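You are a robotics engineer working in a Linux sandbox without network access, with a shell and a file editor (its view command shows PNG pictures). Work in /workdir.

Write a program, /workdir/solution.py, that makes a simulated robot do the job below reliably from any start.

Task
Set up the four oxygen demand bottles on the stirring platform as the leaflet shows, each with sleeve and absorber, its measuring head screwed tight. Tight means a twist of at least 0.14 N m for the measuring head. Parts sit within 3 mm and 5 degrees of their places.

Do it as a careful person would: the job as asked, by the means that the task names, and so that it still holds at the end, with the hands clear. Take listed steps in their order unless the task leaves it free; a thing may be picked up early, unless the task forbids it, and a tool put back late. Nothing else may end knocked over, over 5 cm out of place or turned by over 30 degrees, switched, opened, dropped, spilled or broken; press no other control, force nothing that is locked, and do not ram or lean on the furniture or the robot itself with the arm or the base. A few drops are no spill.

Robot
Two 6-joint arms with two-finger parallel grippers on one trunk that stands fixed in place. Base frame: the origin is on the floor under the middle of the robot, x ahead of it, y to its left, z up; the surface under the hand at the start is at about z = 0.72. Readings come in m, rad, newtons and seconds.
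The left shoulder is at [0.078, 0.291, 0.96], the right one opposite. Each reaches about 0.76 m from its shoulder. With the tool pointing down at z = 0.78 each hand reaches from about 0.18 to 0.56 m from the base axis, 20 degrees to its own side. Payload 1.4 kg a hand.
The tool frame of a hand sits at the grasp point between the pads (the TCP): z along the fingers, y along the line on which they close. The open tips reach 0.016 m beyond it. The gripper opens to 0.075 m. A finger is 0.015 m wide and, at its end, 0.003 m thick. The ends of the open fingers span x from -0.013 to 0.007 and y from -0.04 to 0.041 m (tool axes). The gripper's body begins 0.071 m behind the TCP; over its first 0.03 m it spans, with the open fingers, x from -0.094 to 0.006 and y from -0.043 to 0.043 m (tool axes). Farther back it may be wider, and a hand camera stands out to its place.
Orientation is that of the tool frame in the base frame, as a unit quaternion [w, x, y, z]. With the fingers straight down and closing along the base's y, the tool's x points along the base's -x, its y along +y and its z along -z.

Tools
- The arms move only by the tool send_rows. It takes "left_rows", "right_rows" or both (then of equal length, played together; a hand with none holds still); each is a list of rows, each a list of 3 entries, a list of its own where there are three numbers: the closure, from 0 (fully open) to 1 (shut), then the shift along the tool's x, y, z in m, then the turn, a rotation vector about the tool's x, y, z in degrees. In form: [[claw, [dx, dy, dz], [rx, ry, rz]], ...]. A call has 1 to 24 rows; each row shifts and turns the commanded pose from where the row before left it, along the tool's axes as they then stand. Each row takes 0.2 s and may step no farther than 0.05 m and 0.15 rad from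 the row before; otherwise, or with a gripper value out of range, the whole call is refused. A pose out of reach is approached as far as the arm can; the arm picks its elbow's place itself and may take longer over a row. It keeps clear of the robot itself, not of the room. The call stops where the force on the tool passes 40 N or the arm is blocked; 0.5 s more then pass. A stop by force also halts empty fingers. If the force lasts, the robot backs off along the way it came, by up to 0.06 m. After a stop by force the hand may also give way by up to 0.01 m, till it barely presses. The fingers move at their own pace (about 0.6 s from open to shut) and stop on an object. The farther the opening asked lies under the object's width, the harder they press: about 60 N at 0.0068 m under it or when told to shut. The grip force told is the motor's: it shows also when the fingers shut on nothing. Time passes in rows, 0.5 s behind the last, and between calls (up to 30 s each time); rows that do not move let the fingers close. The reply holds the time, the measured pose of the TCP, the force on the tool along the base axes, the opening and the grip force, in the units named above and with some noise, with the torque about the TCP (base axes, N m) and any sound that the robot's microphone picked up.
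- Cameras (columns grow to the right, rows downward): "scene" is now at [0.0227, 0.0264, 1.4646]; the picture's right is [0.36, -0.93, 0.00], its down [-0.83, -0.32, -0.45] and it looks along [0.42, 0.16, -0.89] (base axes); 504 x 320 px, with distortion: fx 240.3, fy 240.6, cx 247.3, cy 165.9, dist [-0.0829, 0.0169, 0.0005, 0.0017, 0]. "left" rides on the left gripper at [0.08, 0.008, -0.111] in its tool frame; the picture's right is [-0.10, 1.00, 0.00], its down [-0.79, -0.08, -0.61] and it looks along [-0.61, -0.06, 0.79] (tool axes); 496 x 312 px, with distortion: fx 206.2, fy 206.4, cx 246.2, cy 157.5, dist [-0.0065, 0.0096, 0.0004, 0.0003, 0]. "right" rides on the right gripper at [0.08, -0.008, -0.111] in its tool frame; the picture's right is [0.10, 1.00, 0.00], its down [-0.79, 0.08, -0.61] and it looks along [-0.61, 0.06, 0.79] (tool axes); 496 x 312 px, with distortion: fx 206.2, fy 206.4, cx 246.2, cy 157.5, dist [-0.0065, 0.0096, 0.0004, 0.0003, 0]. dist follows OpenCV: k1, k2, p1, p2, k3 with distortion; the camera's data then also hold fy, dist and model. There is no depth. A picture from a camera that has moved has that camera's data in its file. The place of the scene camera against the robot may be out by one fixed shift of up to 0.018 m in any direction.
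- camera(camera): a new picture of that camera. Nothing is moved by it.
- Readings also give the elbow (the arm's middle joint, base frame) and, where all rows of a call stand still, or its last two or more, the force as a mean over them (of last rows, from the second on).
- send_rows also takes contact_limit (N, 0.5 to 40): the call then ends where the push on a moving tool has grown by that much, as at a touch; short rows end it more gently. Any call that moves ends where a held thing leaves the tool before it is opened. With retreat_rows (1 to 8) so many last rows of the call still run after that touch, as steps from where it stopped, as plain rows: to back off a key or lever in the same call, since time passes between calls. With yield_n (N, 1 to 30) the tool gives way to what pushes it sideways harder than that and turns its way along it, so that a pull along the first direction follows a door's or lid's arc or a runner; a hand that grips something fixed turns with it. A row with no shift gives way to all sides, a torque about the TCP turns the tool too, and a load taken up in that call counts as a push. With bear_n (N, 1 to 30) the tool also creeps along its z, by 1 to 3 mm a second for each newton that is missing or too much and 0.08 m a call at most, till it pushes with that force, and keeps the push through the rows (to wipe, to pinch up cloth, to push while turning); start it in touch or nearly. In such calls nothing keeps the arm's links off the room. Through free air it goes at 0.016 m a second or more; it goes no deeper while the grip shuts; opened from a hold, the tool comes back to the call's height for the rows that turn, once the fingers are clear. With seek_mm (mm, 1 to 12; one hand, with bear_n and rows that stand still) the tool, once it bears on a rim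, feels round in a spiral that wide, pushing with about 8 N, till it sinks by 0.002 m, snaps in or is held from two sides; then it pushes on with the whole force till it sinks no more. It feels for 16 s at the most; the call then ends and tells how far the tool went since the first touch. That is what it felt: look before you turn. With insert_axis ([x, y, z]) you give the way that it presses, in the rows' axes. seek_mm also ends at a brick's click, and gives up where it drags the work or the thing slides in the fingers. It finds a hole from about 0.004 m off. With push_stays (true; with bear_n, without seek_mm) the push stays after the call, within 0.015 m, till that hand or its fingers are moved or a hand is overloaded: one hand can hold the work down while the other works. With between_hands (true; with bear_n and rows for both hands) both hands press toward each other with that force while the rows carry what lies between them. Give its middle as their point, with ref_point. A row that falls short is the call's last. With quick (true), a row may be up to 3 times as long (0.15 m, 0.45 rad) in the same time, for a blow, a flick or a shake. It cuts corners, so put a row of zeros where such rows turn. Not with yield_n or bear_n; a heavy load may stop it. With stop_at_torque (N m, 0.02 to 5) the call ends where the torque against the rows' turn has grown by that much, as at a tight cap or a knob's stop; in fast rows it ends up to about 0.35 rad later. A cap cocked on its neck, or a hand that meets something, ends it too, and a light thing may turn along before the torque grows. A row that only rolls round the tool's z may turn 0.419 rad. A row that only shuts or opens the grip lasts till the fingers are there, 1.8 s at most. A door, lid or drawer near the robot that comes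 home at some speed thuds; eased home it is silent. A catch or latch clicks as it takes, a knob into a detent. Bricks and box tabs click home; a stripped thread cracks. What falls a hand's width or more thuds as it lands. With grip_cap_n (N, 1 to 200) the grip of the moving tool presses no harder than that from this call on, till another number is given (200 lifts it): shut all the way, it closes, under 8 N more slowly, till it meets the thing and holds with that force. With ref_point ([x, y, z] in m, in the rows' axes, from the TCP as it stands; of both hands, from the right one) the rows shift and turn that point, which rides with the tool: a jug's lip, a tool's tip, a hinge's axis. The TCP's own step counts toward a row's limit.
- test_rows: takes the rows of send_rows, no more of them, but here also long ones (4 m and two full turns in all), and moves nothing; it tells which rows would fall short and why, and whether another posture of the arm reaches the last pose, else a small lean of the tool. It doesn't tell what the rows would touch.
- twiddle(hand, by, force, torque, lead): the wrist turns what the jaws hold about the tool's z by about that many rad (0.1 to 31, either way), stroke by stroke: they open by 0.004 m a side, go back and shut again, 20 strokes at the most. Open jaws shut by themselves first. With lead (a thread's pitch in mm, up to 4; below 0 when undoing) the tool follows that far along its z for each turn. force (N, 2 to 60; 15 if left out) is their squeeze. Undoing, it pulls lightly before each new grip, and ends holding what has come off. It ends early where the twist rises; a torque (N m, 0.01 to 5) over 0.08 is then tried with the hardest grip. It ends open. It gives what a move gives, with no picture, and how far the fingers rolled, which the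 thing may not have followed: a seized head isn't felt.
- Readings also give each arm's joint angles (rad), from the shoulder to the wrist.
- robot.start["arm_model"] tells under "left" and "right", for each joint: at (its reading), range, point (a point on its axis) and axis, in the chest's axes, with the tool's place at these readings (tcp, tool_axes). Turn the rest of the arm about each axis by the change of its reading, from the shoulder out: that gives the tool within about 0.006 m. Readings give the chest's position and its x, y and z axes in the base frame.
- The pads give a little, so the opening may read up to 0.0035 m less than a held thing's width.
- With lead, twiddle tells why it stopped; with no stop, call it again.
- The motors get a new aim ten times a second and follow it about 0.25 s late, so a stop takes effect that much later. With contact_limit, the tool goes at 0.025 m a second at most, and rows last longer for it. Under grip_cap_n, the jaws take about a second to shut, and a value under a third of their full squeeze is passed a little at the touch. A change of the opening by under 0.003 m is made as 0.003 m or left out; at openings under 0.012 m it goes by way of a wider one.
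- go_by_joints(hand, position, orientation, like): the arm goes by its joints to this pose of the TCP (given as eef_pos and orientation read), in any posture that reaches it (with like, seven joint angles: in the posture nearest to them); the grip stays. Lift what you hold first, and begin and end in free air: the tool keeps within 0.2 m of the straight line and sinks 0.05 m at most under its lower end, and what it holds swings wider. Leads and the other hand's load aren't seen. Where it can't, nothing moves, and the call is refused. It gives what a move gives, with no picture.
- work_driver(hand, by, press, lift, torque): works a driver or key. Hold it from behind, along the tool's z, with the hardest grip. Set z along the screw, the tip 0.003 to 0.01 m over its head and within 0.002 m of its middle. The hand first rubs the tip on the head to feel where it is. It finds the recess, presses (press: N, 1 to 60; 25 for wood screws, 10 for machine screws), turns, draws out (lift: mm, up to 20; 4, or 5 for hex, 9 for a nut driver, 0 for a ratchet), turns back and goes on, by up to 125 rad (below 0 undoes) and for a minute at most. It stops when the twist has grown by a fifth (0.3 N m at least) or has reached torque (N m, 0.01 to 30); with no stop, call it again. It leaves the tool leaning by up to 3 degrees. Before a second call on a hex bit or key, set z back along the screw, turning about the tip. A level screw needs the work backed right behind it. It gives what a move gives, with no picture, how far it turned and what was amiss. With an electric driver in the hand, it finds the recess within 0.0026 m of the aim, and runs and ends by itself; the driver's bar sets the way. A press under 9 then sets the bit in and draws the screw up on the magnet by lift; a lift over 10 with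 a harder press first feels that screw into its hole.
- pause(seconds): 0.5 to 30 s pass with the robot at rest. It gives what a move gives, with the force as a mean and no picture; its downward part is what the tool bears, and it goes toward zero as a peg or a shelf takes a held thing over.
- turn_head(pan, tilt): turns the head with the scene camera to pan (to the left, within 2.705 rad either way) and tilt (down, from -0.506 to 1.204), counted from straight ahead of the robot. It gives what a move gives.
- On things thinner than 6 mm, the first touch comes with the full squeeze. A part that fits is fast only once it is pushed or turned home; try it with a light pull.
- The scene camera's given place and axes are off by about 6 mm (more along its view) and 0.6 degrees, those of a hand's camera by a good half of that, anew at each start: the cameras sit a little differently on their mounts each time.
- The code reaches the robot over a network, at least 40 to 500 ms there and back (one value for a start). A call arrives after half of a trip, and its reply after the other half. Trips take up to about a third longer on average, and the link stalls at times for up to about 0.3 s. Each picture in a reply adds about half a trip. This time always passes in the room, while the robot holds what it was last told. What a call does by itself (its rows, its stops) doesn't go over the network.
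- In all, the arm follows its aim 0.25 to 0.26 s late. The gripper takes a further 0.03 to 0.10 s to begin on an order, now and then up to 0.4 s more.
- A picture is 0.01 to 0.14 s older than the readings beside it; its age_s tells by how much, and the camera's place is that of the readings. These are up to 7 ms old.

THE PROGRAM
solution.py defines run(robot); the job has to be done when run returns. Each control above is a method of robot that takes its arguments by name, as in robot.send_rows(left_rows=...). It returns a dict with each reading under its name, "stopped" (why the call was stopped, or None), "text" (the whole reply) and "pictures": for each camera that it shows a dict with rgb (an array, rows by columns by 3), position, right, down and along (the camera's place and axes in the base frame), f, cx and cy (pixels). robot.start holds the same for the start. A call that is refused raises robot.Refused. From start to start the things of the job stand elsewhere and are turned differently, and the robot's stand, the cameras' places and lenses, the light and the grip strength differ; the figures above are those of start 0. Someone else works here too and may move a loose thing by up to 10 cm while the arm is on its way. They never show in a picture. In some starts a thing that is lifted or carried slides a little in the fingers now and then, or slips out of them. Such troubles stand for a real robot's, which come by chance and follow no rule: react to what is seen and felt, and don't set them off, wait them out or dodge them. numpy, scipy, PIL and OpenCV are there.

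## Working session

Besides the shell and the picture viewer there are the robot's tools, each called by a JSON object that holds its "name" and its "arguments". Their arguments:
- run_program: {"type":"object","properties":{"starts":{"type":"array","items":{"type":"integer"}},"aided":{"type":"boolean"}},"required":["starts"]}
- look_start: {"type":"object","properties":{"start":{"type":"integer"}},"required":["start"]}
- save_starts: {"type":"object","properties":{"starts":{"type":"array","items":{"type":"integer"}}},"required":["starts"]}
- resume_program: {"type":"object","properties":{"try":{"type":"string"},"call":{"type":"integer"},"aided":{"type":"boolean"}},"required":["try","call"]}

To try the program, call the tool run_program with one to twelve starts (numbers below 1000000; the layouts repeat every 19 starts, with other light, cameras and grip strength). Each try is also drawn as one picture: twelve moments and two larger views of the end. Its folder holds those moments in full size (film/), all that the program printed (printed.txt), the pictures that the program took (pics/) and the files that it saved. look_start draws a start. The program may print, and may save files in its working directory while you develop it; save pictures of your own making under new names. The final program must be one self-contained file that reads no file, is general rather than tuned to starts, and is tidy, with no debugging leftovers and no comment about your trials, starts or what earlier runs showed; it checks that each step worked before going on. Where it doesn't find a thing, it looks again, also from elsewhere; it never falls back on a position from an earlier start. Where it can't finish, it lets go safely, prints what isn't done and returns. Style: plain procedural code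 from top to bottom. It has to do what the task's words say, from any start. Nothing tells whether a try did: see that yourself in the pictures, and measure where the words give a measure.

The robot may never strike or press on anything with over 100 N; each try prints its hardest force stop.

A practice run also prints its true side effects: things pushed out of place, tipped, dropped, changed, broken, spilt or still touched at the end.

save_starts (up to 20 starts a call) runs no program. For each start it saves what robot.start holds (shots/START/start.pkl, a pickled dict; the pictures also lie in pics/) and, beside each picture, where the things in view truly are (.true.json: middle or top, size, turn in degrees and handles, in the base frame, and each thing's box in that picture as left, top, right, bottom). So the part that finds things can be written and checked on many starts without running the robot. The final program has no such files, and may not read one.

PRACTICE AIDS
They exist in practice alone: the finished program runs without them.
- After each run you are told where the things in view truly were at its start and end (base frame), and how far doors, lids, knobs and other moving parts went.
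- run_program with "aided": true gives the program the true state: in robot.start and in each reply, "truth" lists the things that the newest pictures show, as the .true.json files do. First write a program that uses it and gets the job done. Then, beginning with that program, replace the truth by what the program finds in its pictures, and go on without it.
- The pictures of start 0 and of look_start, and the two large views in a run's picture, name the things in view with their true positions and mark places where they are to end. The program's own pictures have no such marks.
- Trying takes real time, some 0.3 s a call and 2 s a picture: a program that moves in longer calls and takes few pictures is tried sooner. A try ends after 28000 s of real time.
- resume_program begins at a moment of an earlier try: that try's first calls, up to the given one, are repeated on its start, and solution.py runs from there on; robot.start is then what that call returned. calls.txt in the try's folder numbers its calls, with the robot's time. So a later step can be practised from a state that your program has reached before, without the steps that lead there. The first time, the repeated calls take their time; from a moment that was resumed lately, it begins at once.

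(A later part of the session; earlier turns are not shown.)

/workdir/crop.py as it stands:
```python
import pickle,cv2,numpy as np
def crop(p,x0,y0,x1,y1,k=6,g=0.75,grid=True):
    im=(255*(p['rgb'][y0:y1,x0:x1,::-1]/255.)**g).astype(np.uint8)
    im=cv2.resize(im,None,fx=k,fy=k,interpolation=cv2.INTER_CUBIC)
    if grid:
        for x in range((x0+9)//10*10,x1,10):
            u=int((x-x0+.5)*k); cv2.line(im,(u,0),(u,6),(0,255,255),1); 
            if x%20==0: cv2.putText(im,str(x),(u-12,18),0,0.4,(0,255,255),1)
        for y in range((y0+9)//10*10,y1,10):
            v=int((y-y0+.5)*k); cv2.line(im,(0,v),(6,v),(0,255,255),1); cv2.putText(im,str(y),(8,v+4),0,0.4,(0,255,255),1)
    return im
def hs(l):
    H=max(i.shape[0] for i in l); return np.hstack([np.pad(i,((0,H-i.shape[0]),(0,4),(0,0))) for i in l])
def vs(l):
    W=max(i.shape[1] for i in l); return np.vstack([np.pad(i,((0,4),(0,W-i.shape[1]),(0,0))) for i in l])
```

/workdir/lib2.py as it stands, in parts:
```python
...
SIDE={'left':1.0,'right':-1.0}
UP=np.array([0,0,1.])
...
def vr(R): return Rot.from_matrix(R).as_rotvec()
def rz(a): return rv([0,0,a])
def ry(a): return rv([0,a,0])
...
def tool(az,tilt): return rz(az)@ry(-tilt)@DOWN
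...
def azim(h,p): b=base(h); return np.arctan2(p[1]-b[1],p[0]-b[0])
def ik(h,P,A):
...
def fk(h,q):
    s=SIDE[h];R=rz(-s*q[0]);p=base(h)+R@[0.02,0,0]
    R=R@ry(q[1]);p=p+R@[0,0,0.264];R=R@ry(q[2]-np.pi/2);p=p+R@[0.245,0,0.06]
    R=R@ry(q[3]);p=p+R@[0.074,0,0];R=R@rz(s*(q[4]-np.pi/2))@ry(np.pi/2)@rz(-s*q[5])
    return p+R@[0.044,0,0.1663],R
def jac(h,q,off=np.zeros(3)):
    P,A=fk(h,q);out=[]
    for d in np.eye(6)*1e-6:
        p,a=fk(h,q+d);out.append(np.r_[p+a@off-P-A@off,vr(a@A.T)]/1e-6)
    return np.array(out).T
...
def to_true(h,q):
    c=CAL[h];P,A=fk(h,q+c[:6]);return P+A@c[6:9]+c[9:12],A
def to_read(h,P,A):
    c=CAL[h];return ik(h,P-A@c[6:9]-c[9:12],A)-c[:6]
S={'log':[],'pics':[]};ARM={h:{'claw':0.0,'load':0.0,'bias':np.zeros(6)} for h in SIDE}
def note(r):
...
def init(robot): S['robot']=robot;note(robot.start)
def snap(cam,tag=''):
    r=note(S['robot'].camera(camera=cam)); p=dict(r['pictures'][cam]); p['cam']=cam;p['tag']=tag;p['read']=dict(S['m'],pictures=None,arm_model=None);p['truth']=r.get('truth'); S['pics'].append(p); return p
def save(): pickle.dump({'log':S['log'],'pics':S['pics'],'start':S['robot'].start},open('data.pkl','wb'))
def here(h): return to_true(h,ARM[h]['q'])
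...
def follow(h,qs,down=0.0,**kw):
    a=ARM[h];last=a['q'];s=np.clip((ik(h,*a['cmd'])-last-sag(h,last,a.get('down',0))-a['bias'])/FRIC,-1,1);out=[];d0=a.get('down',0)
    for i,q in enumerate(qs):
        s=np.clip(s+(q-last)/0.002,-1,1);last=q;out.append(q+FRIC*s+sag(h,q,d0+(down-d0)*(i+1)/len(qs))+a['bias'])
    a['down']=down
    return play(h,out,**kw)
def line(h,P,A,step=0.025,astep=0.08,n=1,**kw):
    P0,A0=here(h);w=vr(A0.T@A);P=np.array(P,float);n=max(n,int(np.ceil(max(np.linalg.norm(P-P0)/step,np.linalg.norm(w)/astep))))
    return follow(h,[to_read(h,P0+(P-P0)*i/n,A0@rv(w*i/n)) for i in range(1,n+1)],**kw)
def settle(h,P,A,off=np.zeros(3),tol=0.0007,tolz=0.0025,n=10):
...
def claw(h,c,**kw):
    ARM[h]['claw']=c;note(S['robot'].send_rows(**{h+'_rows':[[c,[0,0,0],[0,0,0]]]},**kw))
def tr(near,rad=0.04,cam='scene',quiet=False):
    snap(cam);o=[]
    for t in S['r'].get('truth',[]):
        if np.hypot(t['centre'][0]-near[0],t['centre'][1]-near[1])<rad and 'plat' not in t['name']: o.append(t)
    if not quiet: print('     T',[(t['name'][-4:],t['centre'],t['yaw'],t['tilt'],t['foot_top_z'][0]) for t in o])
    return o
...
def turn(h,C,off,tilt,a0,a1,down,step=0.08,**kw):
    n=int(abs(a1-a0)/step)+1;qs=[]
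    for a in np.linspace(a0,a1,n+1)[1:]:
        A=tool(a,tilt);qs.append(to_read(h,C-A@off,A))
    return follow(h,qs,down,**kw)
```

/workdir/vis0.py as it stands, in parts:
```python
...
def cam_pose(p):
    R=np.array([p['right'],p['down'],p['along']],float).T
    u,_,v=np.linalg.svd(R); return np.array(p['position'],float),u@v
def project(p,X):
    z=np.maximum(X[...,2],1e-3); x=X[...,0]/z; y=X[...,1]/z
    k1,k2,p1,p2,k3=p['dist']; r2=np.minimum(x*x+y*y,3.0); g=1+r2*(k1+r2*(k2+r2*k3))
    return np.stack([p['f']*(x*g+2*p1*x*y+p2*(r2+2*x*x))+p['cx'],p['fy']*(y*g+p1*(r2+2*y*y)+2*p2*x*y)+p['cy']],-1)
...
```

```bash
cd /workdir && head -9 runs/012_start3/printed.txt | cut -c1-250; ls runs/012_start3; python3 - <<'E'
from lib2 import *
D=pickle.load(open('runs/012_start3/data.pkl','rb'));L=D['log'];h='right'
for i in list(range(89,96))+list(range(100,107))+list(range(112,122)):
    r=L[i];a=r['arm'][h]
    if 'time_s' in r: print(i,r['time_s'],'e',np.degrees(ik(h,*a['cmd'])-a['q']).round(1),((a['cmd'][0]-r[h+'_eef_pos'])*1e3).round(1),r[h+'_ft_force'],r[h+'_wrist_torque'],r['stopped'])
print([t for t in L[95]['truth'] if 'head' in t['name'] or 'bott' in t['name']][:3])
E
```

```text
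0 4 # 6 [(0.03, 1.7, -0.2), (0.08, 1.1, -0.2), (0.03, 0.6, 0.0), (0.1, 0.4, -0.3), (0.07, 0.1, -0.0)] 3.9 [('ttle', 28.0, 1, 0.748), ('head', 68.0, 1, 0.862)]
1 4 # 18 [(0.11, 1.3, 0.2), (0.04, 1.2, -0.0), (0.09, 0.8, 0.2), (0.07, 0.2, 0.1), (0.07, -0.2, -0.0)] 3.6 [('ttle', 26.0, 1, 0.748), ('head', 11.0, 1, 0.861)]
2 4 # 28 [(0.12, 0.8, -0.2), (0.09, 0.8, 0.1), (0.14, 0.8, -0.1), (0.06, 0.6, 0.1), (0.15, -0.0, -0.1)] 3.3 [('ttle', 24.0, 1, 0.748), ('head', -46.0, 1, 0.861)]
3 4 # 38 [(0.11, 1.3, 0.2), (0.1, 1.1, 0.2), (0.13, 0.7, 0.3), (0.04, 0.5, 0.3), (0.1, -0.2, 0.1)] 3.7 [('ttle', 19.0, 1, 0.748), ('head', -103.0, 1, 0.86)]
4 4 # 50 [(0.08, 1.6, 0.3), (0.06, 1.3, 0.1), (0.08, 1.0, 0.3), (0.08, 0.3, 0.1), (0.09, -0.3, 0.1)] 3.1 [('ttle', 19.0, 1, 0.748), ('head', -161.0, 1, 0.859)]
5 4 # 61 [(0.08, 1.4, -0.0), (0.1, 1.3, 0.0), (0.16, 0.7, 0.2), (0.14, 0.7, 0.3), (0.15, -0.0, 0.4)] 4.3 [('ttle', -14.0, 1, 0.748), ('head', 142.0, 1, 0.859)]
6 4 # 72 [(0.14, 1.3, 0.6), (0.16, 1.6, 0.5), (0.11, 1.3, 0.3), (0.12, 0.6, 0.3), (0.17, 0.5, 0.5)] 4.6 [('ttle', -69.0, 0, 0.748), ('head', 87.0, 1, 0.859)]
7 4 # 83 [(0.14, 1.2, 0.2), (0.13, 1.5, 0.4), (0.12, 1.4, 0.5), (0.13, 0.8, 0.3), (0.09, 0.7, 0.5)] 3.4 [('ttle', -126.0, 1, 0.748), ('head', 30.0, 1, 0.859)]
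8 8 # 95 [(0.19, 2.8, 0.6), (0.15, 1.6, 0.4), (0.21, 1.0, 0.2), (0.22, 0.5, 0.5), (0.19, -0.3, 0.4)] 9.2 [('ttle', -178.0, 1, 0.748), ('head', -27.0, 1, 0.859)]
calls.txt
data.pkl
film
film.png
pics
printed.txt
solution.py
89 431.7 e [ 0.5 -0.6  0.6 -0.1  0.6  0.2] [-2.9  2.   2.7] [-1.1, -0.3, 0.6] [0.0, 0.02, -0.05] None
90 433.3 e [0.6 2.3 3.6 5.9 2.8 0.6] [-31.8 -25.2 -60.8] [5.8, 4.1, 7.0] [0.13, 0.0, 0.19] None
91 434.9 e [0.5 2.5 3.1 6.6 1.6 0.4] [-33.  -26.3 -62.3] [2.1, 1.3, 9.0] [0.13, 0.16, 0.15] None
92 436.4 e [0.4 3.7 2.6 6.8 1.  0.2] [-33.5 -27.8 -71.1] [-1.1, -2.3, 8.2] [0.17, 0.02, 0.21] None
93 438.1 e [0.4 3.9 2.5 6.6 0.5 0.5] [-32.2 -27.  -70.4] [-5.3, -6.5, 9.8] [0.21, 0.08, 0.22] None
94 439.8 e [ 0.4  4.1  2.1  6.3 -0.3  0.4] [-30.1 -24.  -67.6] [-5.0, -5.0, 9.2] [0.17, 0.11, 0.19] None
100 448.5 e [ 0.4 -0.9  1.1 -0.8  0.4  0.4] [-2.6  1.8  3.8] [-4.0, -1.9, 1.2] [0.08, -0.03, 0.0] None
101 449.9 e [0.4 2.1 3.3 6.4 2.  0.7] [-32.2 -25.9 -58.9] [1.8, 0.2, 8.3] [0.0, -0.05, 0.11] None
102 451.6 e [0.5 2.3 3.  7.  1.4 0.8] [-33.9 -26.4 -60.9] [4.2, 3.9, 8.0] [-0.03, 0.06, 0.14] None
103 453.1 e [0.4 3.6 2.4 7.1 1.  0.8] [-33.7 -27.4 -69.5] [-3.0, -4.7, 7.3] [0.12, 0.02, 0.19] None
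104 454.8 e [0.5 4.  2.  7.1 0.7 0.9] [-32.2 -26.1 -69.3] [-4.8, -5.6, 7.8] [0.0, -0.03, 0.19] None
105 456.7 e [ 0.5  3.6  2.9  5.6 -0.1  1.1] [-30.9 -23.5 -66.3] [-5.6, -6.6, 9.2] [0.15, 0.06, 0.21] None
112 465.6 e [ 0.4 -1.3  0.9 -0.3  0.7  0.3] [-2.3  1.4  7.6] [-0.1, -0.3, -1.7] [0.05, -0.07, 0.07] None
113 466.7 e [ 0.4 -1.5  0.7 -0.1  0.4  0.3] [-2.6  1.8 10.4] [3.8, 1.9, 0.4] [0.01, -0.01, 0.03] None
114 467.8 e [ 0.3 -1.5  0.7  0.1 -0.1  0.3] [-4.1  2.  10.6] [3.0, 2.0, -2.1] [0.01, -0.12, -0.02] None
115 469.2 e [ 0.4 -1.6  0.7 -0.1  0.   0.3] [-3.6  2.5 11.4] [0.0, 0.6, -1.0] [0.09, -0.1, -0.01] None
116 470.8 e [0.5 3.1 4.3 9.2 2.4 0.9] [-47.6 -37.2 -78.6] [4.8, 2.9, 9.3] [0.02, -0.05, 0.18] None
117 472.9 e [-0. -0. -0.  0.  0. -0.] [-0. -0.  0.] [0.1, -1.5, 1.3] [0.08, -0.05, 0.08] stopped in row 5 (right hand): the arm was blocked; the commanded pose is now the measured one
118 475.3 e [ 0. -0. -0.  0.  0.  0.] [-0. -0.  0.] [-0.3, 0.5, 0.5] [0.1, -0.13, 0.0] stopped in row 6 (right hand): the arm was blocked; the commanded pose is now the measured one
119 477.9 e [ 0. -0. -0.  0. -0. -0.] [ 0.  0. -0.] [-0.5, -0.4, 0.5] [0.14, -0.04, 0.03] stopped in row 7 (right hand): the arm was blocked; the commanded pose is now the measured one
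120 480.5 e [-0. -0. -0.  0.  0. -0.] [-0. -0.  0.] [-0.1, -1.1, 0.2] [0.04, 0.0, -0.01] stopped in row 7 (right hand): the arm was blocked; the commanded pose is now the measured one
[{'name': 'oxygen demand bottle', 'centre': [0.694, 0.385, 0.782], 'size': [0.056, 0.056, 0.125], 'yaw': -129.0, 'tilt': 0, 'foot_top_z': [0.72, 0.845]}, {'name': 'oxygen demand bottle', 'centre': [0.521, 0.1, 0.811], 'size': [0.056, 0.056, 0.125], 'yaw': -178.0, 'tilt': 1, 'foot_top_z': [0.748, 0.874]}, {'name': 'oxygen demand bottle', 'centre': [0.46, 0.432, 0.782], 'size': [0.056, 0.056, 0.125], 'yaw': 119.0, 'tilt': 0, 'foot_top_z': [0.72, 0.845]}]
```

```bash
cd /workdir && python3 - <<'E'
from lib2 import *
D=pickle.load(open('runs/012_start3/data.pkl','rb'));L=D['log'];h='right'
print(ik(h,*L[89]['arm'][h]['cmd']).tolist())
E
sed -n '1,3p;312,316p' runs/012_start3/calls.txt; wc -l runs/012_start3/calls.txt
```

```text
[0.6143576883485814, 0.8586659812450304, 1.152434100751733, 0.2975010388178234, 1.0973662227490484, -0.36032969120662517]
1 4.0 s send_rows
2 6.5 s send_rows
3 8.4 s send_rows
312 430.2 s send_rows
313 431.7 s send_rows
314 433.3 s send_rows
315 434.9 s send_rows
316 436.4 s send_rows
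378 runs/012_start3/calls.txt
```

```bash
cd /workdir && cat > e9.py <<'E'
def run(robot):
    init(robot);h='right';ARM[h]['claw']=1
    ARM[h]['cmd']=fk(h,np.array([0.6143576883485814, 0.8586659812450304, 1.152434100751733, 0.2975010388178234, 1.0973662227490484, -0.36032969120662517]))
    t=np.radians(55);R=np.array([0.522,0.098]);off=np.array([0.0367,-0.0023,0.0232]);C=np.r_[R,0.859];a=azim(h,R);cur=0.5
    def rep(tag):
        Pm,Am=here(h);o=tr(R,quiet=True)
        print(tag,'t',S['m']['time_s'],((Pm+Am@off-C)*1e3).round(1),np.degrees(vr(Am@tool(a+cur,t).T)).round(1),S['m'][h+'_ft_force'],S['m'][h+'_wrist_torque'],[(t_['name'][-4:],t_['yaw'],t_['tilt'],t_['foot_top_z'][0]) for t_ in o if t_['name'][-4:] in('head','ttle')])
    A=tool(a+cur,t);q=to_read(h,C-A@off,A)
    follow(h,[q]*4,6.0);rep('ff6')
    Jm=jac(h,q);d=-(Jm[:3]/STIFF)@Jm[2];print('dir',d*1e3);d/=np.linalg.norm(d)
    ax=(ARM[h]['cmd'][1].T@d).tolist()
    note(robot.send_rows(right_rows=[[1,[0,0,0],[0,0,0]]]*12,bear_n=14,insert_axis=ax,push_stays=True));rep('bear')
    note(robot.pause(seconds=1));rep('pause')
    note(robot.send_rows(right_rows=[[1,[0,0,0],[0,0,0]]]*12,bear_n=14,insert_axis=ax));rep('bear2')
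    note(robot.pause(seconds=1));rep('pause')
    note(robot.send_rows(right_rows=[[1,[0,0,0],[0,0,0]]]*2));rep('still')
E
cat lib2.py e9.py > solution.py
```

```text
(no output)
```

{"name": "resume_program", "arguments": {"try": "012_start3", "call": 313, "aided": true}}

```text
start 3: the program ran to its end; ended at 446 s after 12 calls; force stops 0; side effects: bod head0 is still touched; picture: runs/013_start3/film.png
truly, at the start (base frame, m): stirring platform middle [0.521, 0.054, 0.741], turned -91.0 degrees; oxygen demand bottle middle [0.694, 0.385, 0.782], turned -129.0 degrees; rubber sleeve middle [0.363, 0.016, 0.743], turned -117.0 degrees; absorber capsule middle [0.4, -0.059, 0.752], turned -109.0 degrees; oxygen demand bottle middle [0.476, 0.333, 0.782], turned 84.0 degrees; rubber sleeve middle [0.545, 0.458, 0.743], turned -144.0 degrees; absorber capsule middle [0.386, -0.099, 0.752], turned -109.0 degrees; oxygen demand bottle middle [0.46, 0.432, 0.782], turned 119.0 degrees; rubber sleeve middle [0.422, 0.01, 0.743], turned 90.0 degrees; absorber capsule middle [0.372, -0.138, 0.752], turned -109.0 degrees; oxygen demand bottle middle [0.66, 0.127, 0.782], turned 75.0 degrees; rubber sleeve middle [0.298, -0.102, 0.743], turned 77.0 degrees; absorber capsule middle [0.359, -0.178, 0.752], turned -109.0 degrees; measuring head middle [0.396, -0.297, 0.747], turned 153.0 degrees; measuring head middle [0.542, -0.209, 0.747], turned 75.0 degrees; measuring head middle [0.716, -0.278, 0.747], turned 68.0 degrees
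truly, at the end (base frame, m): stirring platform middle [0.521, 0.054, 0.741], turned -91.0 degrees; oxygen demand bottle middle [0.694, 0.385, 0.782], turned -129.0 degrees; oxygen demand bottle middle [0.519, 0.101, 0.812], turned -125.0 degrees; rubber sleeve middle [0.545, 0.458, 0.743], turned -144.0 degrees; absorber capsule middle [0.385, -0.098, 0.752], turned -109.0 degrees; oxygen demand bottle middle [0.46, 0.432, 0.782], turned 119.0 degrees; rubber sleeve middle [0.422, 0.01, 0.743], turned 90.0 degrees; absorber capsule middle [0.372, -0.138, 0.752], turned -109.0 degrees; oxygen demand bottle middle [0.66, 0.127, 0.782], turned 75.0 degrees; rubber sleeve middle [0.298, -0.102, 0.743], turned 77.0 degrees; absorber capsule middle [0.358, -0.178, 0.752], turned -109.0 degrees; measuring head middle [0.517, 0.105, 0.887], turned 31.0 degrees; measuring head middle [0.542, -0.209, 0.747], turned 75.0 degrees; sleeve holder middle [0.368, 0.2, 0.731], turned -90.0 degrees; oxygen demand leaflet middle [0.814, 0.083, 0.853], turned -92.0 degrees; absorber holder middle [0.379, -0.118, 0.731], turned -109.0 degrees
ff6 t 433.1 [-0.8 -2.7 -2.6] [-0.5  0.6 -0.1] [-4.8, -1.8, 2.2] [0.16, 0.0, -0.1] [('ttle', -126.0, 0, 0.748), ('head', 30.0, 0, 0.859)]
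dir [-2.9278 -2.85   -8.4017]
bear t 436.5 [ 0.2  1.9 -4. ] [ 3.7 -2.9  0.6] [0.9, 1.4, 10.1] [0.04, 0.32, -0.05] [('ttle', -125.0, 2, 0.748), ('head', 31.0, 2, 0.859)]
pause t 438.4 [ 0.8  3.6 -4.7] [ 5.  -3.9  0.9] [0.7, 1.4, 12.4] [-0.06, 0.4, -0.07] [('ttle', -125.0, 2, 0.748), ('head', 31.0, 2, 0.859)]
   >> ['stopped in row 12 (right hand): the arm was blocked; the commanded pose is now the measured one']
bear2 t 442.2 [ 1.2 11.7 -0.4] [ 8.6 -6.1  1.8] [-0.7, 0.2, 0.5] [0.12, 0.08, 0.06] [('ttle', -125.0, 3, 0.747), ('head', 31.0, 3, 0.859)]
pause t 444.1 [ 1.3 11.7 -0.3] [ 8.6 -6.2  1.8] [-0.1, 0.9, -0.3] [0.11, 0.04, -0.01] [('ttle', -125.0, 3, 0.747), ('head', 31.0, 3, 0.859)]
still t 445.4 [ 1.3 11.7 -0.3] [ 8.6 -6.2  1.8] [-1.5, 0.0, 0.4] [0.1, 0.03, 0.0] [('ttle', -125.0, 3, 0.747), ('head', 31.0, 3, 0.859)]
```

```bash
cd /workdir && cat > e10.py <<'E'
def run(robot):
    init(robot);h='right'
    for tilt,p in[(50,[0.50,-0.40]),(12,[0.52,-0.30])]:
        ARM[h]['claw']=1;A=tool(azim(h,p),np.radians(tilt))
        line(h,[p[0],p[1],0.93],A);line(h,[p[0],p[1],0.76],A);P=np.array([p[0],p[1],0.735]);line(h,P,A,0.01);q=ARM[h]['q']
        for dn in range(4,36,2):
            follow(h,[q]*8,dn);a=ARM[h];r=S['m']
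            print(dn,'e',np.degrees(ik(h,*a['cmd'])-a['q']).round(1),np.linalg.norm(a['cmd'][0]-r[h+'_eef_pos']).round(3),np.degrees(np.linalg.norm(vr(a['cmd'][1]@fk(h,a['q'])[1].T))).round(1),r[h+'_ft_force'])
            if r['stopped']: break
        line(h,[p[0],p[1],0.93],A)
E
cat lib2.py e10.py > solution.py
```

```text
(no output)
```

{"name": "run_program", "arguments": {"starts": [3]}}

```text
start 3: the program ran to its end; ended at 71 s after 31 calls; force stops 0; side effects: none; picture: runs/014_start3/film.png
truly, at the start (base frame, m): stirring platform middle [0.521, 0.054, 0.741], turned -91.0 degrees; oxygen demand bottle middle [0.694, 0.385, 0.782], turned -129.0 degrees; rubber sleeve middle [0.363, 0.016, 0.743], turned -117.0 degrees; absorber capsule middle [0.4, -0.059, 0.752], turned -109.0 degrees; oxygen demand bottle middle [0.476, 0.333, 0.782], turned 84.0 degrees; rubber sleeve middle [0.545, 0.458, 0.743], turned -144.0 degrees; absorber capsule middle [0.386, -0.099, 0.752], turned -109.0 degrees; oxygen demand bottle middle [0.46, 0.432, 0.782], turned 119.0 degrees; rubber sleeve middle [0.422, 0.01, 0.743], turned 90.0 degrees; absorber capsule middle [0.372, -0.138, 0.752], turned -109.0 degrees; oxygen demand bottle middle [0.66, 0.127, 0.782], turned 75.0 degrees; rubber sleeve middle [0.298, -0.102, 0.743], turned 77.0 degrees; absorber capsule middle [0.359, -0.178, 0.752], turned -109.0 degrees; measuring head middle [0.396, -0.297, 0.747], turned 153.0 degrees; measuring head middle [0.542, -0.209, 0.747], turned 75.0 degrees; measuring head middle [0.716, -0.278, 0.747], turned 68.0 degrees
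truly, at the end (base frame, m): stirring platform middle [0.521, 0.054, 0.741], turned -91.0 degrees; oxygen demand bottle middle [0.694, 0.385, 0.782], turned -129.0 degrees; rubber sleeve middle [0.363, 0.016, 0.743], turned -117.0 degrees; absorber capsule middle [0.4, -0.059, 0.752], turned -109.0 degrees; oxygen demand bottle middle [0.476, 0.333, 0.782], turned 84.0 degrees; rubber sleeve middle [0.545, 0.458, 0.743], turned -144.0 degrees; absorber capsule middle [0.386, -0.099, 0.752], turned -109.0 degrees; oxygen demand bottle middle [0.46, 0.432, 0.782], turned 119.0 degrees; rubber sleeve middle [0.422, 0.01, 0.743], turned 90.0 degrees; absorber capsule middle [0.372, -0.138, 0.752], turned -109.0 degrees; oxygen demand bottle middle [0.66, 0.127, 0.782], turned 75.0 degrees; rubber sleeve middle [0.298, -0.102, 0.743], turned 77.0 degrees; absorber capsule middle [0.359, -0.178, 0.752], turned -109.0 degrees; measuring head middle [0.396, -0.297, 0.747], turned 153.0 degrees; measuring head middle [0.598, -0.383, 0.747], turned 13.0 degrees; measuring head middle [0.542, -0.209, 0.747], turned 75.0 degrees
4 e [-0.2  1.9  0.4  3.1  0.1 -0.1] 0.032 5.4 [-3.3, 2.7, 8.5]
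6 e [-0.1  2.1  0.7  4.6  0.3  0. ] 0.043 7.5 [-1.5, 0.8, 8.5]
8 e [-0.   2.5  0.9  6.7  0.3 -0.3] 0.056 10.1 [0.1, -0.1, 7.7]
10 e [-0.2  2.4  1.4  8.4  0.2 -0.2] 0.066 12.2 [2.2, 0.1, 6.4]
12 e [-0.2  3.   1.8  9.4  0.4 -0.2] 0.078 14.1 [0.1, 2.1, 9.9]
14 e [-0.1  3.5  2.1 11.   0.4 -0.2] 0.091 16.6 [-2.3, 0.7, 11.2]
   >> ['stopped in row 8 (right hand): the arm was blocked (hand on something outside); the commanded pose is now the measured one']
16 e [ 0. -0. -0.  0.  0. -0.] 0.0 0.0 [-0.1, -0.9, 0.1]
4 e [-0.   1.1  1.7 -1.5  0.2 -0.1] 0.017 1.3 [-0.1, -0.1, 6.9]
6 e [-0.1  1.   1.6 -1.3  0.2 -0.1] 0.016 1.3 [-0.5, -1.5, 6.1]
8 e [ 0.1  1.5  1.9 -1.5  0.2 -0.1] 0.022 2.0 [-0.8, -0.2, 7.7]
10 e [-0.2  2.1  2.2 -1.7  0.2 -0. ] 0.028 2.6 [-4.7, 0.0, 9.7]
12 e [-0.   2.7  2.5 -1.9  0.4  0.2] 0.035 3.3 [-1.8, -0.4, 11.7]
14 e [ 0.1  3.2  3.  -2.3  0.5  0.3] 0.042 3.9 [2.6, -0.2, 13.9]
16 e [ 0.   3.9  3.  -2.2  0.3  0.2] 0.048 4.7 [0.1, 0.3, 16.1]
18 e [ 0.1  4.5  3.3 -2.3  0.3  0.2] 0.054 5.5 [-0.9, -0.5, 19.0]
20 e [ 0.   5.2  3.3 -2.3  0.4  0.2] 0.06 6.2 [2.3, -0.3, 20.7]
22 e [ 0.2  5.7  3.9 -2.8  0.4  0.2] 0.067 6.8 [1.5, 0.2, 22.6]
24 e [ 0.1  6.2  4.2 -3.1  0.5  0.2] 0.073 7.3 [1.4, -0.5, 24.2]
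26 e [-0.   6.7  4.6 -3.5  0.5  0.2] 0.079 7.8 [-0.2, -0.6, 25.0]
28 e [ 0.   7.4  4.6 -3.6  0.5  0.2] 0.084 8.4 [-1.1, 0.1, 27.2]
30 e [ 0.   7.8  5.1 -3.9  0.3  0.2] 0.09 9.0 [2.6, -0.1, 29.1]
32 e [ 0.1  8.3  4.8 -3.6  0.3  0.2] 0.093 9.5 [1.4, -2.2, 29.2]
34 e [-0.2  8.5  5.2 -4.3  0.4  0.1] 0.096 9.5 [2.3, -0.3, 30.1]
```

```bash
cd /workdir && cat > e11.py <<'E'
def run(robot):
    init(robot);h='right';ARM[h]['claw']=1
    ARM[h]['cmd']=fk(h,np.array([0.6143576883485814, 0.8586659812450304, 1.152434100751733, 0.2975010388178234, 1.0973662227490484, -0.36032969120662517]))
    claw(h,0);P,A=here(h);line(h,P+UP*0.07-A[:,2]*0.03,A);line(h,[0.15,-0.58,1.0],tool(-0.8,0))
    h='left';ARM[h]['claw']=0
    t=np.radians(22);R=np.array([0.521,0.098]);C=np.r_[R,0.859];a=azim(h,R);cur=0.4;A=tool(a+cur,t);off=A.T@(-UP*0.03)
    line(h,C+UP*0.12,A);line(h,C+UP*0.05,A);settle(h,C-A@off+UP*0.02,A,off);line(h,C-A@off,A,0.01)
    for k,dn in enumerate([-1,-1,0,0,4,4,8,8,12,12,16,16,19,19,4]):
        A=tool(a+cur,t);settle(h,C-A@off,A,off,tol=0.0012)
        if dn>=0: claw(h,1,grip_cap_n=60);follow(h,[ARM[h]['q']]*3,dn)
        e=[]
        for a1 in np.arange(0.3,-0.41,-0.1):
            turn(h,C,off,t,a+cur,a+a1,max(dn,0),0.06);cur=a1;e.append((S['m'][h+'_wrist_torque'][2],S['m'][h+'_ft_force'][2],*np.degrees(ik(h,*ARM[h]['cmd'])-ARM[h]['q'])[4:]))
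        o=tr(R,quiet=True);e=np.array(e)[1:];Y=[t_['yaw'] for t_ in o if t_['name'][-4:] in('head','ttle')]
        print(k,dn,'#',len(S['log'])-1,e.mean(0).round(3),e.std(0).round(3),Y,(Y[1]-Y[0])%360,[t_['tilt'] for t_ in o][-1],S['m'][h+'_grasp_force'])
        A=tool(a+cur,t);follow(h,[to_read(h,C-A@off,A)]*3,0.0);claw(h,0.05);turn(h,C,off,t,a+cur,a+0.4,0.0);cur=0.4
    P,A=here(h);line(h,P+UP*0.09,A)
    line('left',[0.25,0.35,1.05],tool(-1.2,0.7))
    for az,tl in[(0,0),(0,0.9),(1.2,0.0),(1.2,1.2)]:
        line('right',[0.38,-0.05,0.97],tool(az,tl));snap('left');snap('scene')
    save()
E
cat lib2.py e11.py > solution.py
```

```text
(no output)
```

{"name": "resume_program", "arguments": {"try": "012_start3", "call": 313, "aided": true}}

```text
start 3: the program ran to its end; ended at 771 s after 269 calls; force stops 0; side effects: none; picture: runs/015_start3/film.png
truly, at the start (base frame, m): stirring platform middle [0.521, 0.054, 0.741], turned -91.0 degrees; oxygen demand bottle middle [0.694, 0.385, 0.782], turned -129.0 degrees; rubber sleeve middle [0.363, 0.016, 0.743], turned -117.0 degrees; absorber capsule middle [0.4, -0.059, 0.752], turned -109.0 degrees; oxygen demand bottle middle [0.476, 0.333, 0.782], turned 84.0 degrees; rubber sleeve middle [0.545, 0.458, 0.743], turned -144.0 degrees; absorber capsule middle [0.386, -0.099, 0.752], turned -109.0 degrees; oxygen demand bottle middle [0.46, 0.432, 0.782], turned 119.0 degrees; rubber sleeve middle [0.422, 0.01, 0.743], turned 90.0 degrees; absorber capsule middle [0.372, -0.138, 0.752], turned -109.0 degrees; oxygen demand bottle middle [0.66, 0.127, 0.782], turned 75.0 degrees; rubber sleeve middle [0.298, -0.102, 0.743], turned 77.0 degrees; absorber capsule middle [0.359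, -0.178, 0.752], turned -109.0 degrees; measuring head middle [0.396, -0.297, 0.747], turned 153.0 degrees; measuring head middle [0.542, -0.209, 0.747], turned 75.0 degrees; measuring head middle [0.716, -0.278, 0.747], turned 68.0 degrees
truly, at the end (base frame, m): stirring platform middle [0.521, 0.054, 0.741], turned -91.0 degrees; oxygen demand bottle middle [0.694, 0.385, 0.782], turned -129.0 degrees; oxygen demand bottle middle [0.521, 0.098, 0.81], turned 24.0 degrees; rubber sleeve middle [0.545, 0.458, 0.743], turned -144.0 degrees; absorber capsule middle [0.385, -0.098, 0.752], turned -109.0 degrees; oxygen demand bottle middle [0.46, 0.432, 0.782], turned 119.0 degrees; rubber sleeve middle [0.422, 0.01, 0.743], turned 90.0 degrees; absorber capsule middle [0.372, -0.138, 0.752], turned -109.0 degrees; oxygen demand bottle middle [0.66, 0.127, 0.782], turned 75.0 degrees; rubber sleeve middle [0.298, -0.102, 0.743], turned 77.0 degrees; absorber capsule middle [0.358, -0.178, 0.752], turned -109.0 degrees; measuring head middle [0.521, 0.098, 0.886], turned 160.0 degrees; measuring head middle [0.598, -0.383, 0.747], turned 13.0 degrees; measuring head middle [0.542, -0.209, 0.747], turned 75.0 degrees; measuring head middle [0.716, -0.278, 0.747], turned 68.0 degrees; absorber holder middle [0.379, -0.118, 0.731], turned -109.0 degrees
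0 -1 # 27 [ 0.064  0.057 -0.073 -0.153] [0.021 0.939 0.139 0.056] [-126.0, 30.0] 156.0 0 0.1
1 -1 # 40 [ 0.049  0.1   -0.133 -0.294] [0.017 1.26  0.106 0.096] [-126.0, 30.0] 156.0 0 0.1
2 0 # 55 [ 0.077  1.014 -0.221 -0.498] [0.022 0.376 0.142 0.155] [-172.0, -16.0] 156.0 0 52.0
3 0 # 75 [ 0.056 -0.257 -0.46  -0.415] [0.038 0.555 0.2   0.115] [143.0, -61.0] 156.0 0 52.3
4 4 # 90 [ 0.11   4.271 -0.443 -0.793] [0.026 0.728 0.099 0.262] [99.0, -106.0] 155.0 0 52.1
5 4 # 108 [ 0.087  2.8   -0.632 -0.62 ] [0.036 1.916 0.13  0.113] [54.0, -151.0] 155.0 0 52.6
6 8 # 122 [ 0.127  6.543 -0.864 -0.853] [0.033 1.576 0.104 0.166] [11.0, 164.0] 153.0 0 51.6
7 8 # 136 [ 0.121  6.243 -0.35  -0.867] [0.043 0.695 0.137 0.184] [-35.0, 118.0] 153.0 0 51.6
8 12 # 151 [ 0.173  9.571 -1.652 -0.887] [0.031 1.154 0.17  0.133] [-75.0, 73.0] 148.0 0 51.5
9 12 # 167 [ 0.179 10.943 -1.311 -0.837] [0.037 0.893 0.181 0.205] [-120.0, 28.0] 148.0 0 51.5
10 16 # 186 [ 0.204 13.7   -1.451 -1.041] [0.032 1.642 0.207 0.113] [-162.0, -17.0] 145.0 0 51.6
11 16 # 200 [ 0.184 15.571 -0.934 -1.165] [0.049 1.238 0.295 0.156] [153.0, -63.0] 144.0 0 52.1
12 19 # 218 [ 0.189 16.471 -1.006 -1.361] [0.02  1.05  0.349 0.154] [108.0, -108.0] 144.0 0 51.8
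13 19 # 235 [ 0.253 18.386 -1.76  -1.213] [0.058 1.571 0.352 0.157] [70.0, -153.0] 137.0 0 52.3
14 4 # 252 [ 0.081  2.571 -0.701 -0.734] [0.017 1.09  0.11  0.171] [24.0, 160.0] 136.0 0 51.6
   >> ['left hand out of reach, approached as far as the arm can: row 15 (row 15: joint 4 at its end (1 is at the shoulder); short by 0.009 m and 0.035 rad)']
   >> ['right hand out of reach, approached as far as the arm can: row 24 (row 24: joint 4 at its end (1 is at the shoulder); short by 0.021 m and 0.035 rad)']
```

```bash
cd /workdir && cat > t14.py <<'E'
from crop import *
D=pickle.load(open('runs/015_start3/data.pkl','rb'));P=D['pics'][-8:]
cv2.imwrite('v/a.png',vs([hs([crop(P[i],0,0,496,312,1,grid=False) for i in(0,2)]),hs([crop(P[i],0,0,496,312,1,grid=False) for i in(4,6)]),hs([crop(P[i],0,0,496,312,1,grid=False) for i in(1,3)]),hs([crop(P[i],0,0,496,312,1,grid=False) for i in(5,7)])]))
E
python3 t14.py
```

```text
(no output)
```

View /workdir/v/a.png

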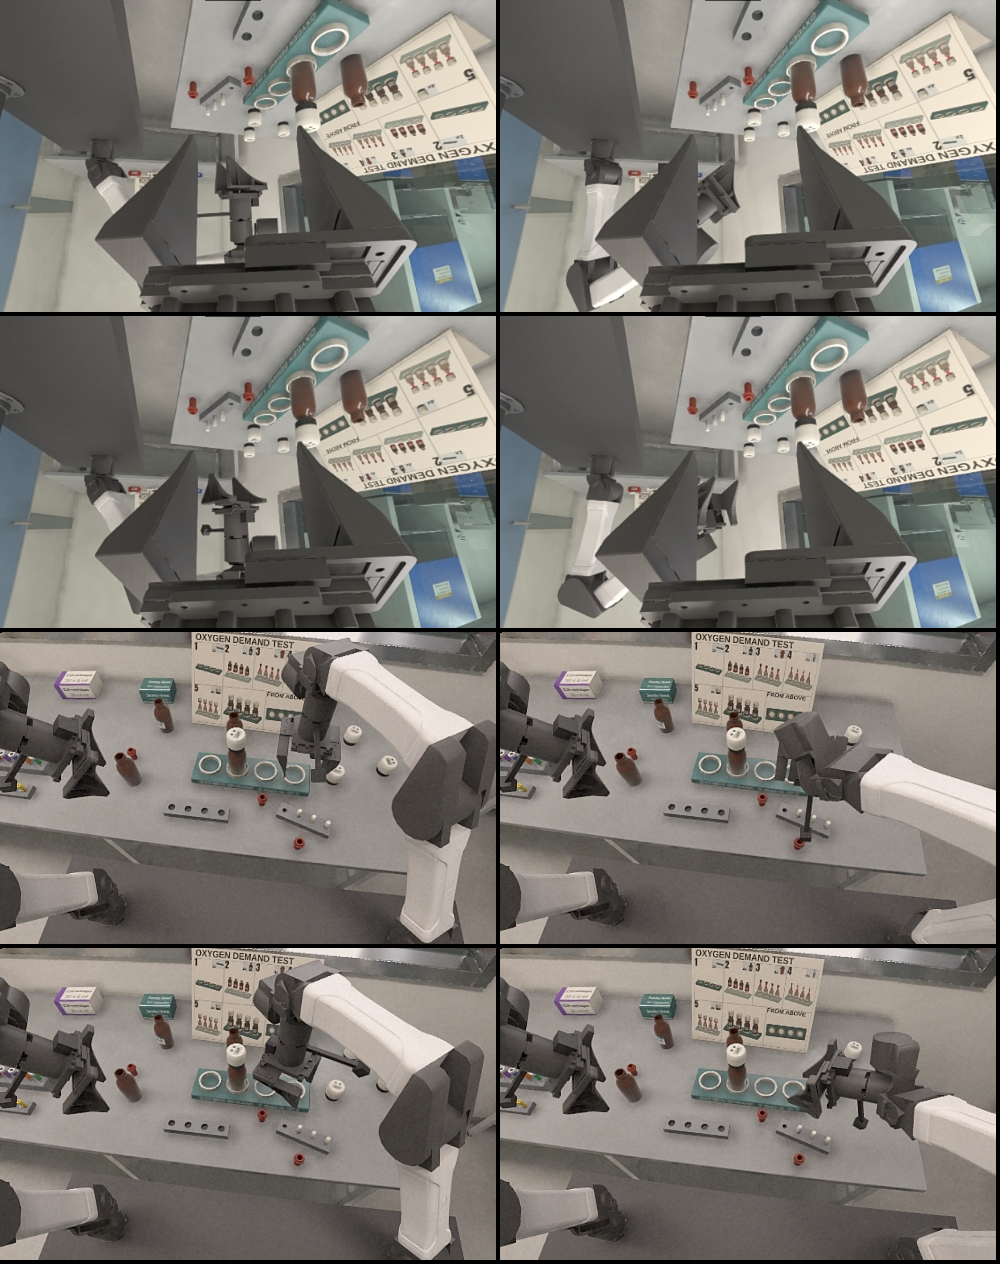

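```bash
cd /workdir && cat > t15.py <<'E'
from crop import *
from vis0 import project,cam_pose
from lib2 import *
D=pickle.load(open('runs/015_start3/data.pkl','rb'));P=D['pics'][-8:]
res,_=pickle.load(open('reg.pkl','rb'));P4=pickle.load(open('runs/004_start3/data.pkl','rb'))['pics']
i=[i for i in res if P4[i]['cam']=='scene'][0];t0,R0=cam_pose(P4[i]);t1,R1=res[i][:2];dR=R0.T@R1;dt=R0.T@(t1-t0)
def box(x0,x1,y0,y1,z0,z1):
    V=np.array([[x,y,z] for x in(x0,x1) for y in(y0,y1) for z in(z0,z1)]);return [(V[i],V[i^b]) for i in range(8) for b in(1,2,4) if i<i^b]
def cyl(a,b,r):
    a,b=np.array(a),np.array(b);d=(b-a)/np.linalg.norm(b-a);u=np.cross(d,[0.3,.5,.8]);u/=np.linalg.norm(u);v=np.cross(d,u);c=[r*(np.cos(t)*u+np.sin(t)*v) for t in np.linspace(0,2*np.pi,17)]
    return [(p+c[i],p+c[i+1]) for p in(a,b) for i in range(16)]
ims=[]
for k,bx in[(1,(250,0,400,170)),(3,(250,60,400,230)),(5,(240,0,390,170)),(7,(270,50,420,220)),(1,(0,20,150,190))]:
    p=P[k];h='right' if len(ims)<4 else 'left';q=np.delete(p['read'][h+'_joint angles'],2);Pt,A=to_true(h,q);t,R=cam_pose(p);t=t+R@dt;R=R@dR
    im=crop(p,*bx,4,0.55,grid=False)
    ph=q[1]+q[2]+q[3]-np.pi/2;L=A.T@rz(-SIDE[h]*q[0])@ry(ph);w5=np.array([-.044,0,-.1663])
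    E=box(-.094,.006,-.043,.043,-.082,-.071)+cyl([-.044,0,-.09],[-.044,0,-.19],.029)+cyl(w5+L[:,2]*.03,w5+L[:,2]*.09,.029)+box(.07,.095,-.014,.014,-.128,-.105)+cyl(w5-L[:,0]*.074-L[:,1]*.033,w5-L[:,0]*.074+L[:,1]*.033,.031)
    for a,b in E:
        u=(project(p,(Pt+np.array([a,b])@A.T-t)@R)-bx[:2]+.5)*4;cv2.line(im,tuple(u[0].astype(int)),tuple(u[1].astype(int)),(0,255,0),1)
    ims.append(im)
cv2.imwrite('v/a.png',vs([hs(ims[:3]),hs(ims[3:])]))
E
python3 t15.py
```

```text
(no output)
```

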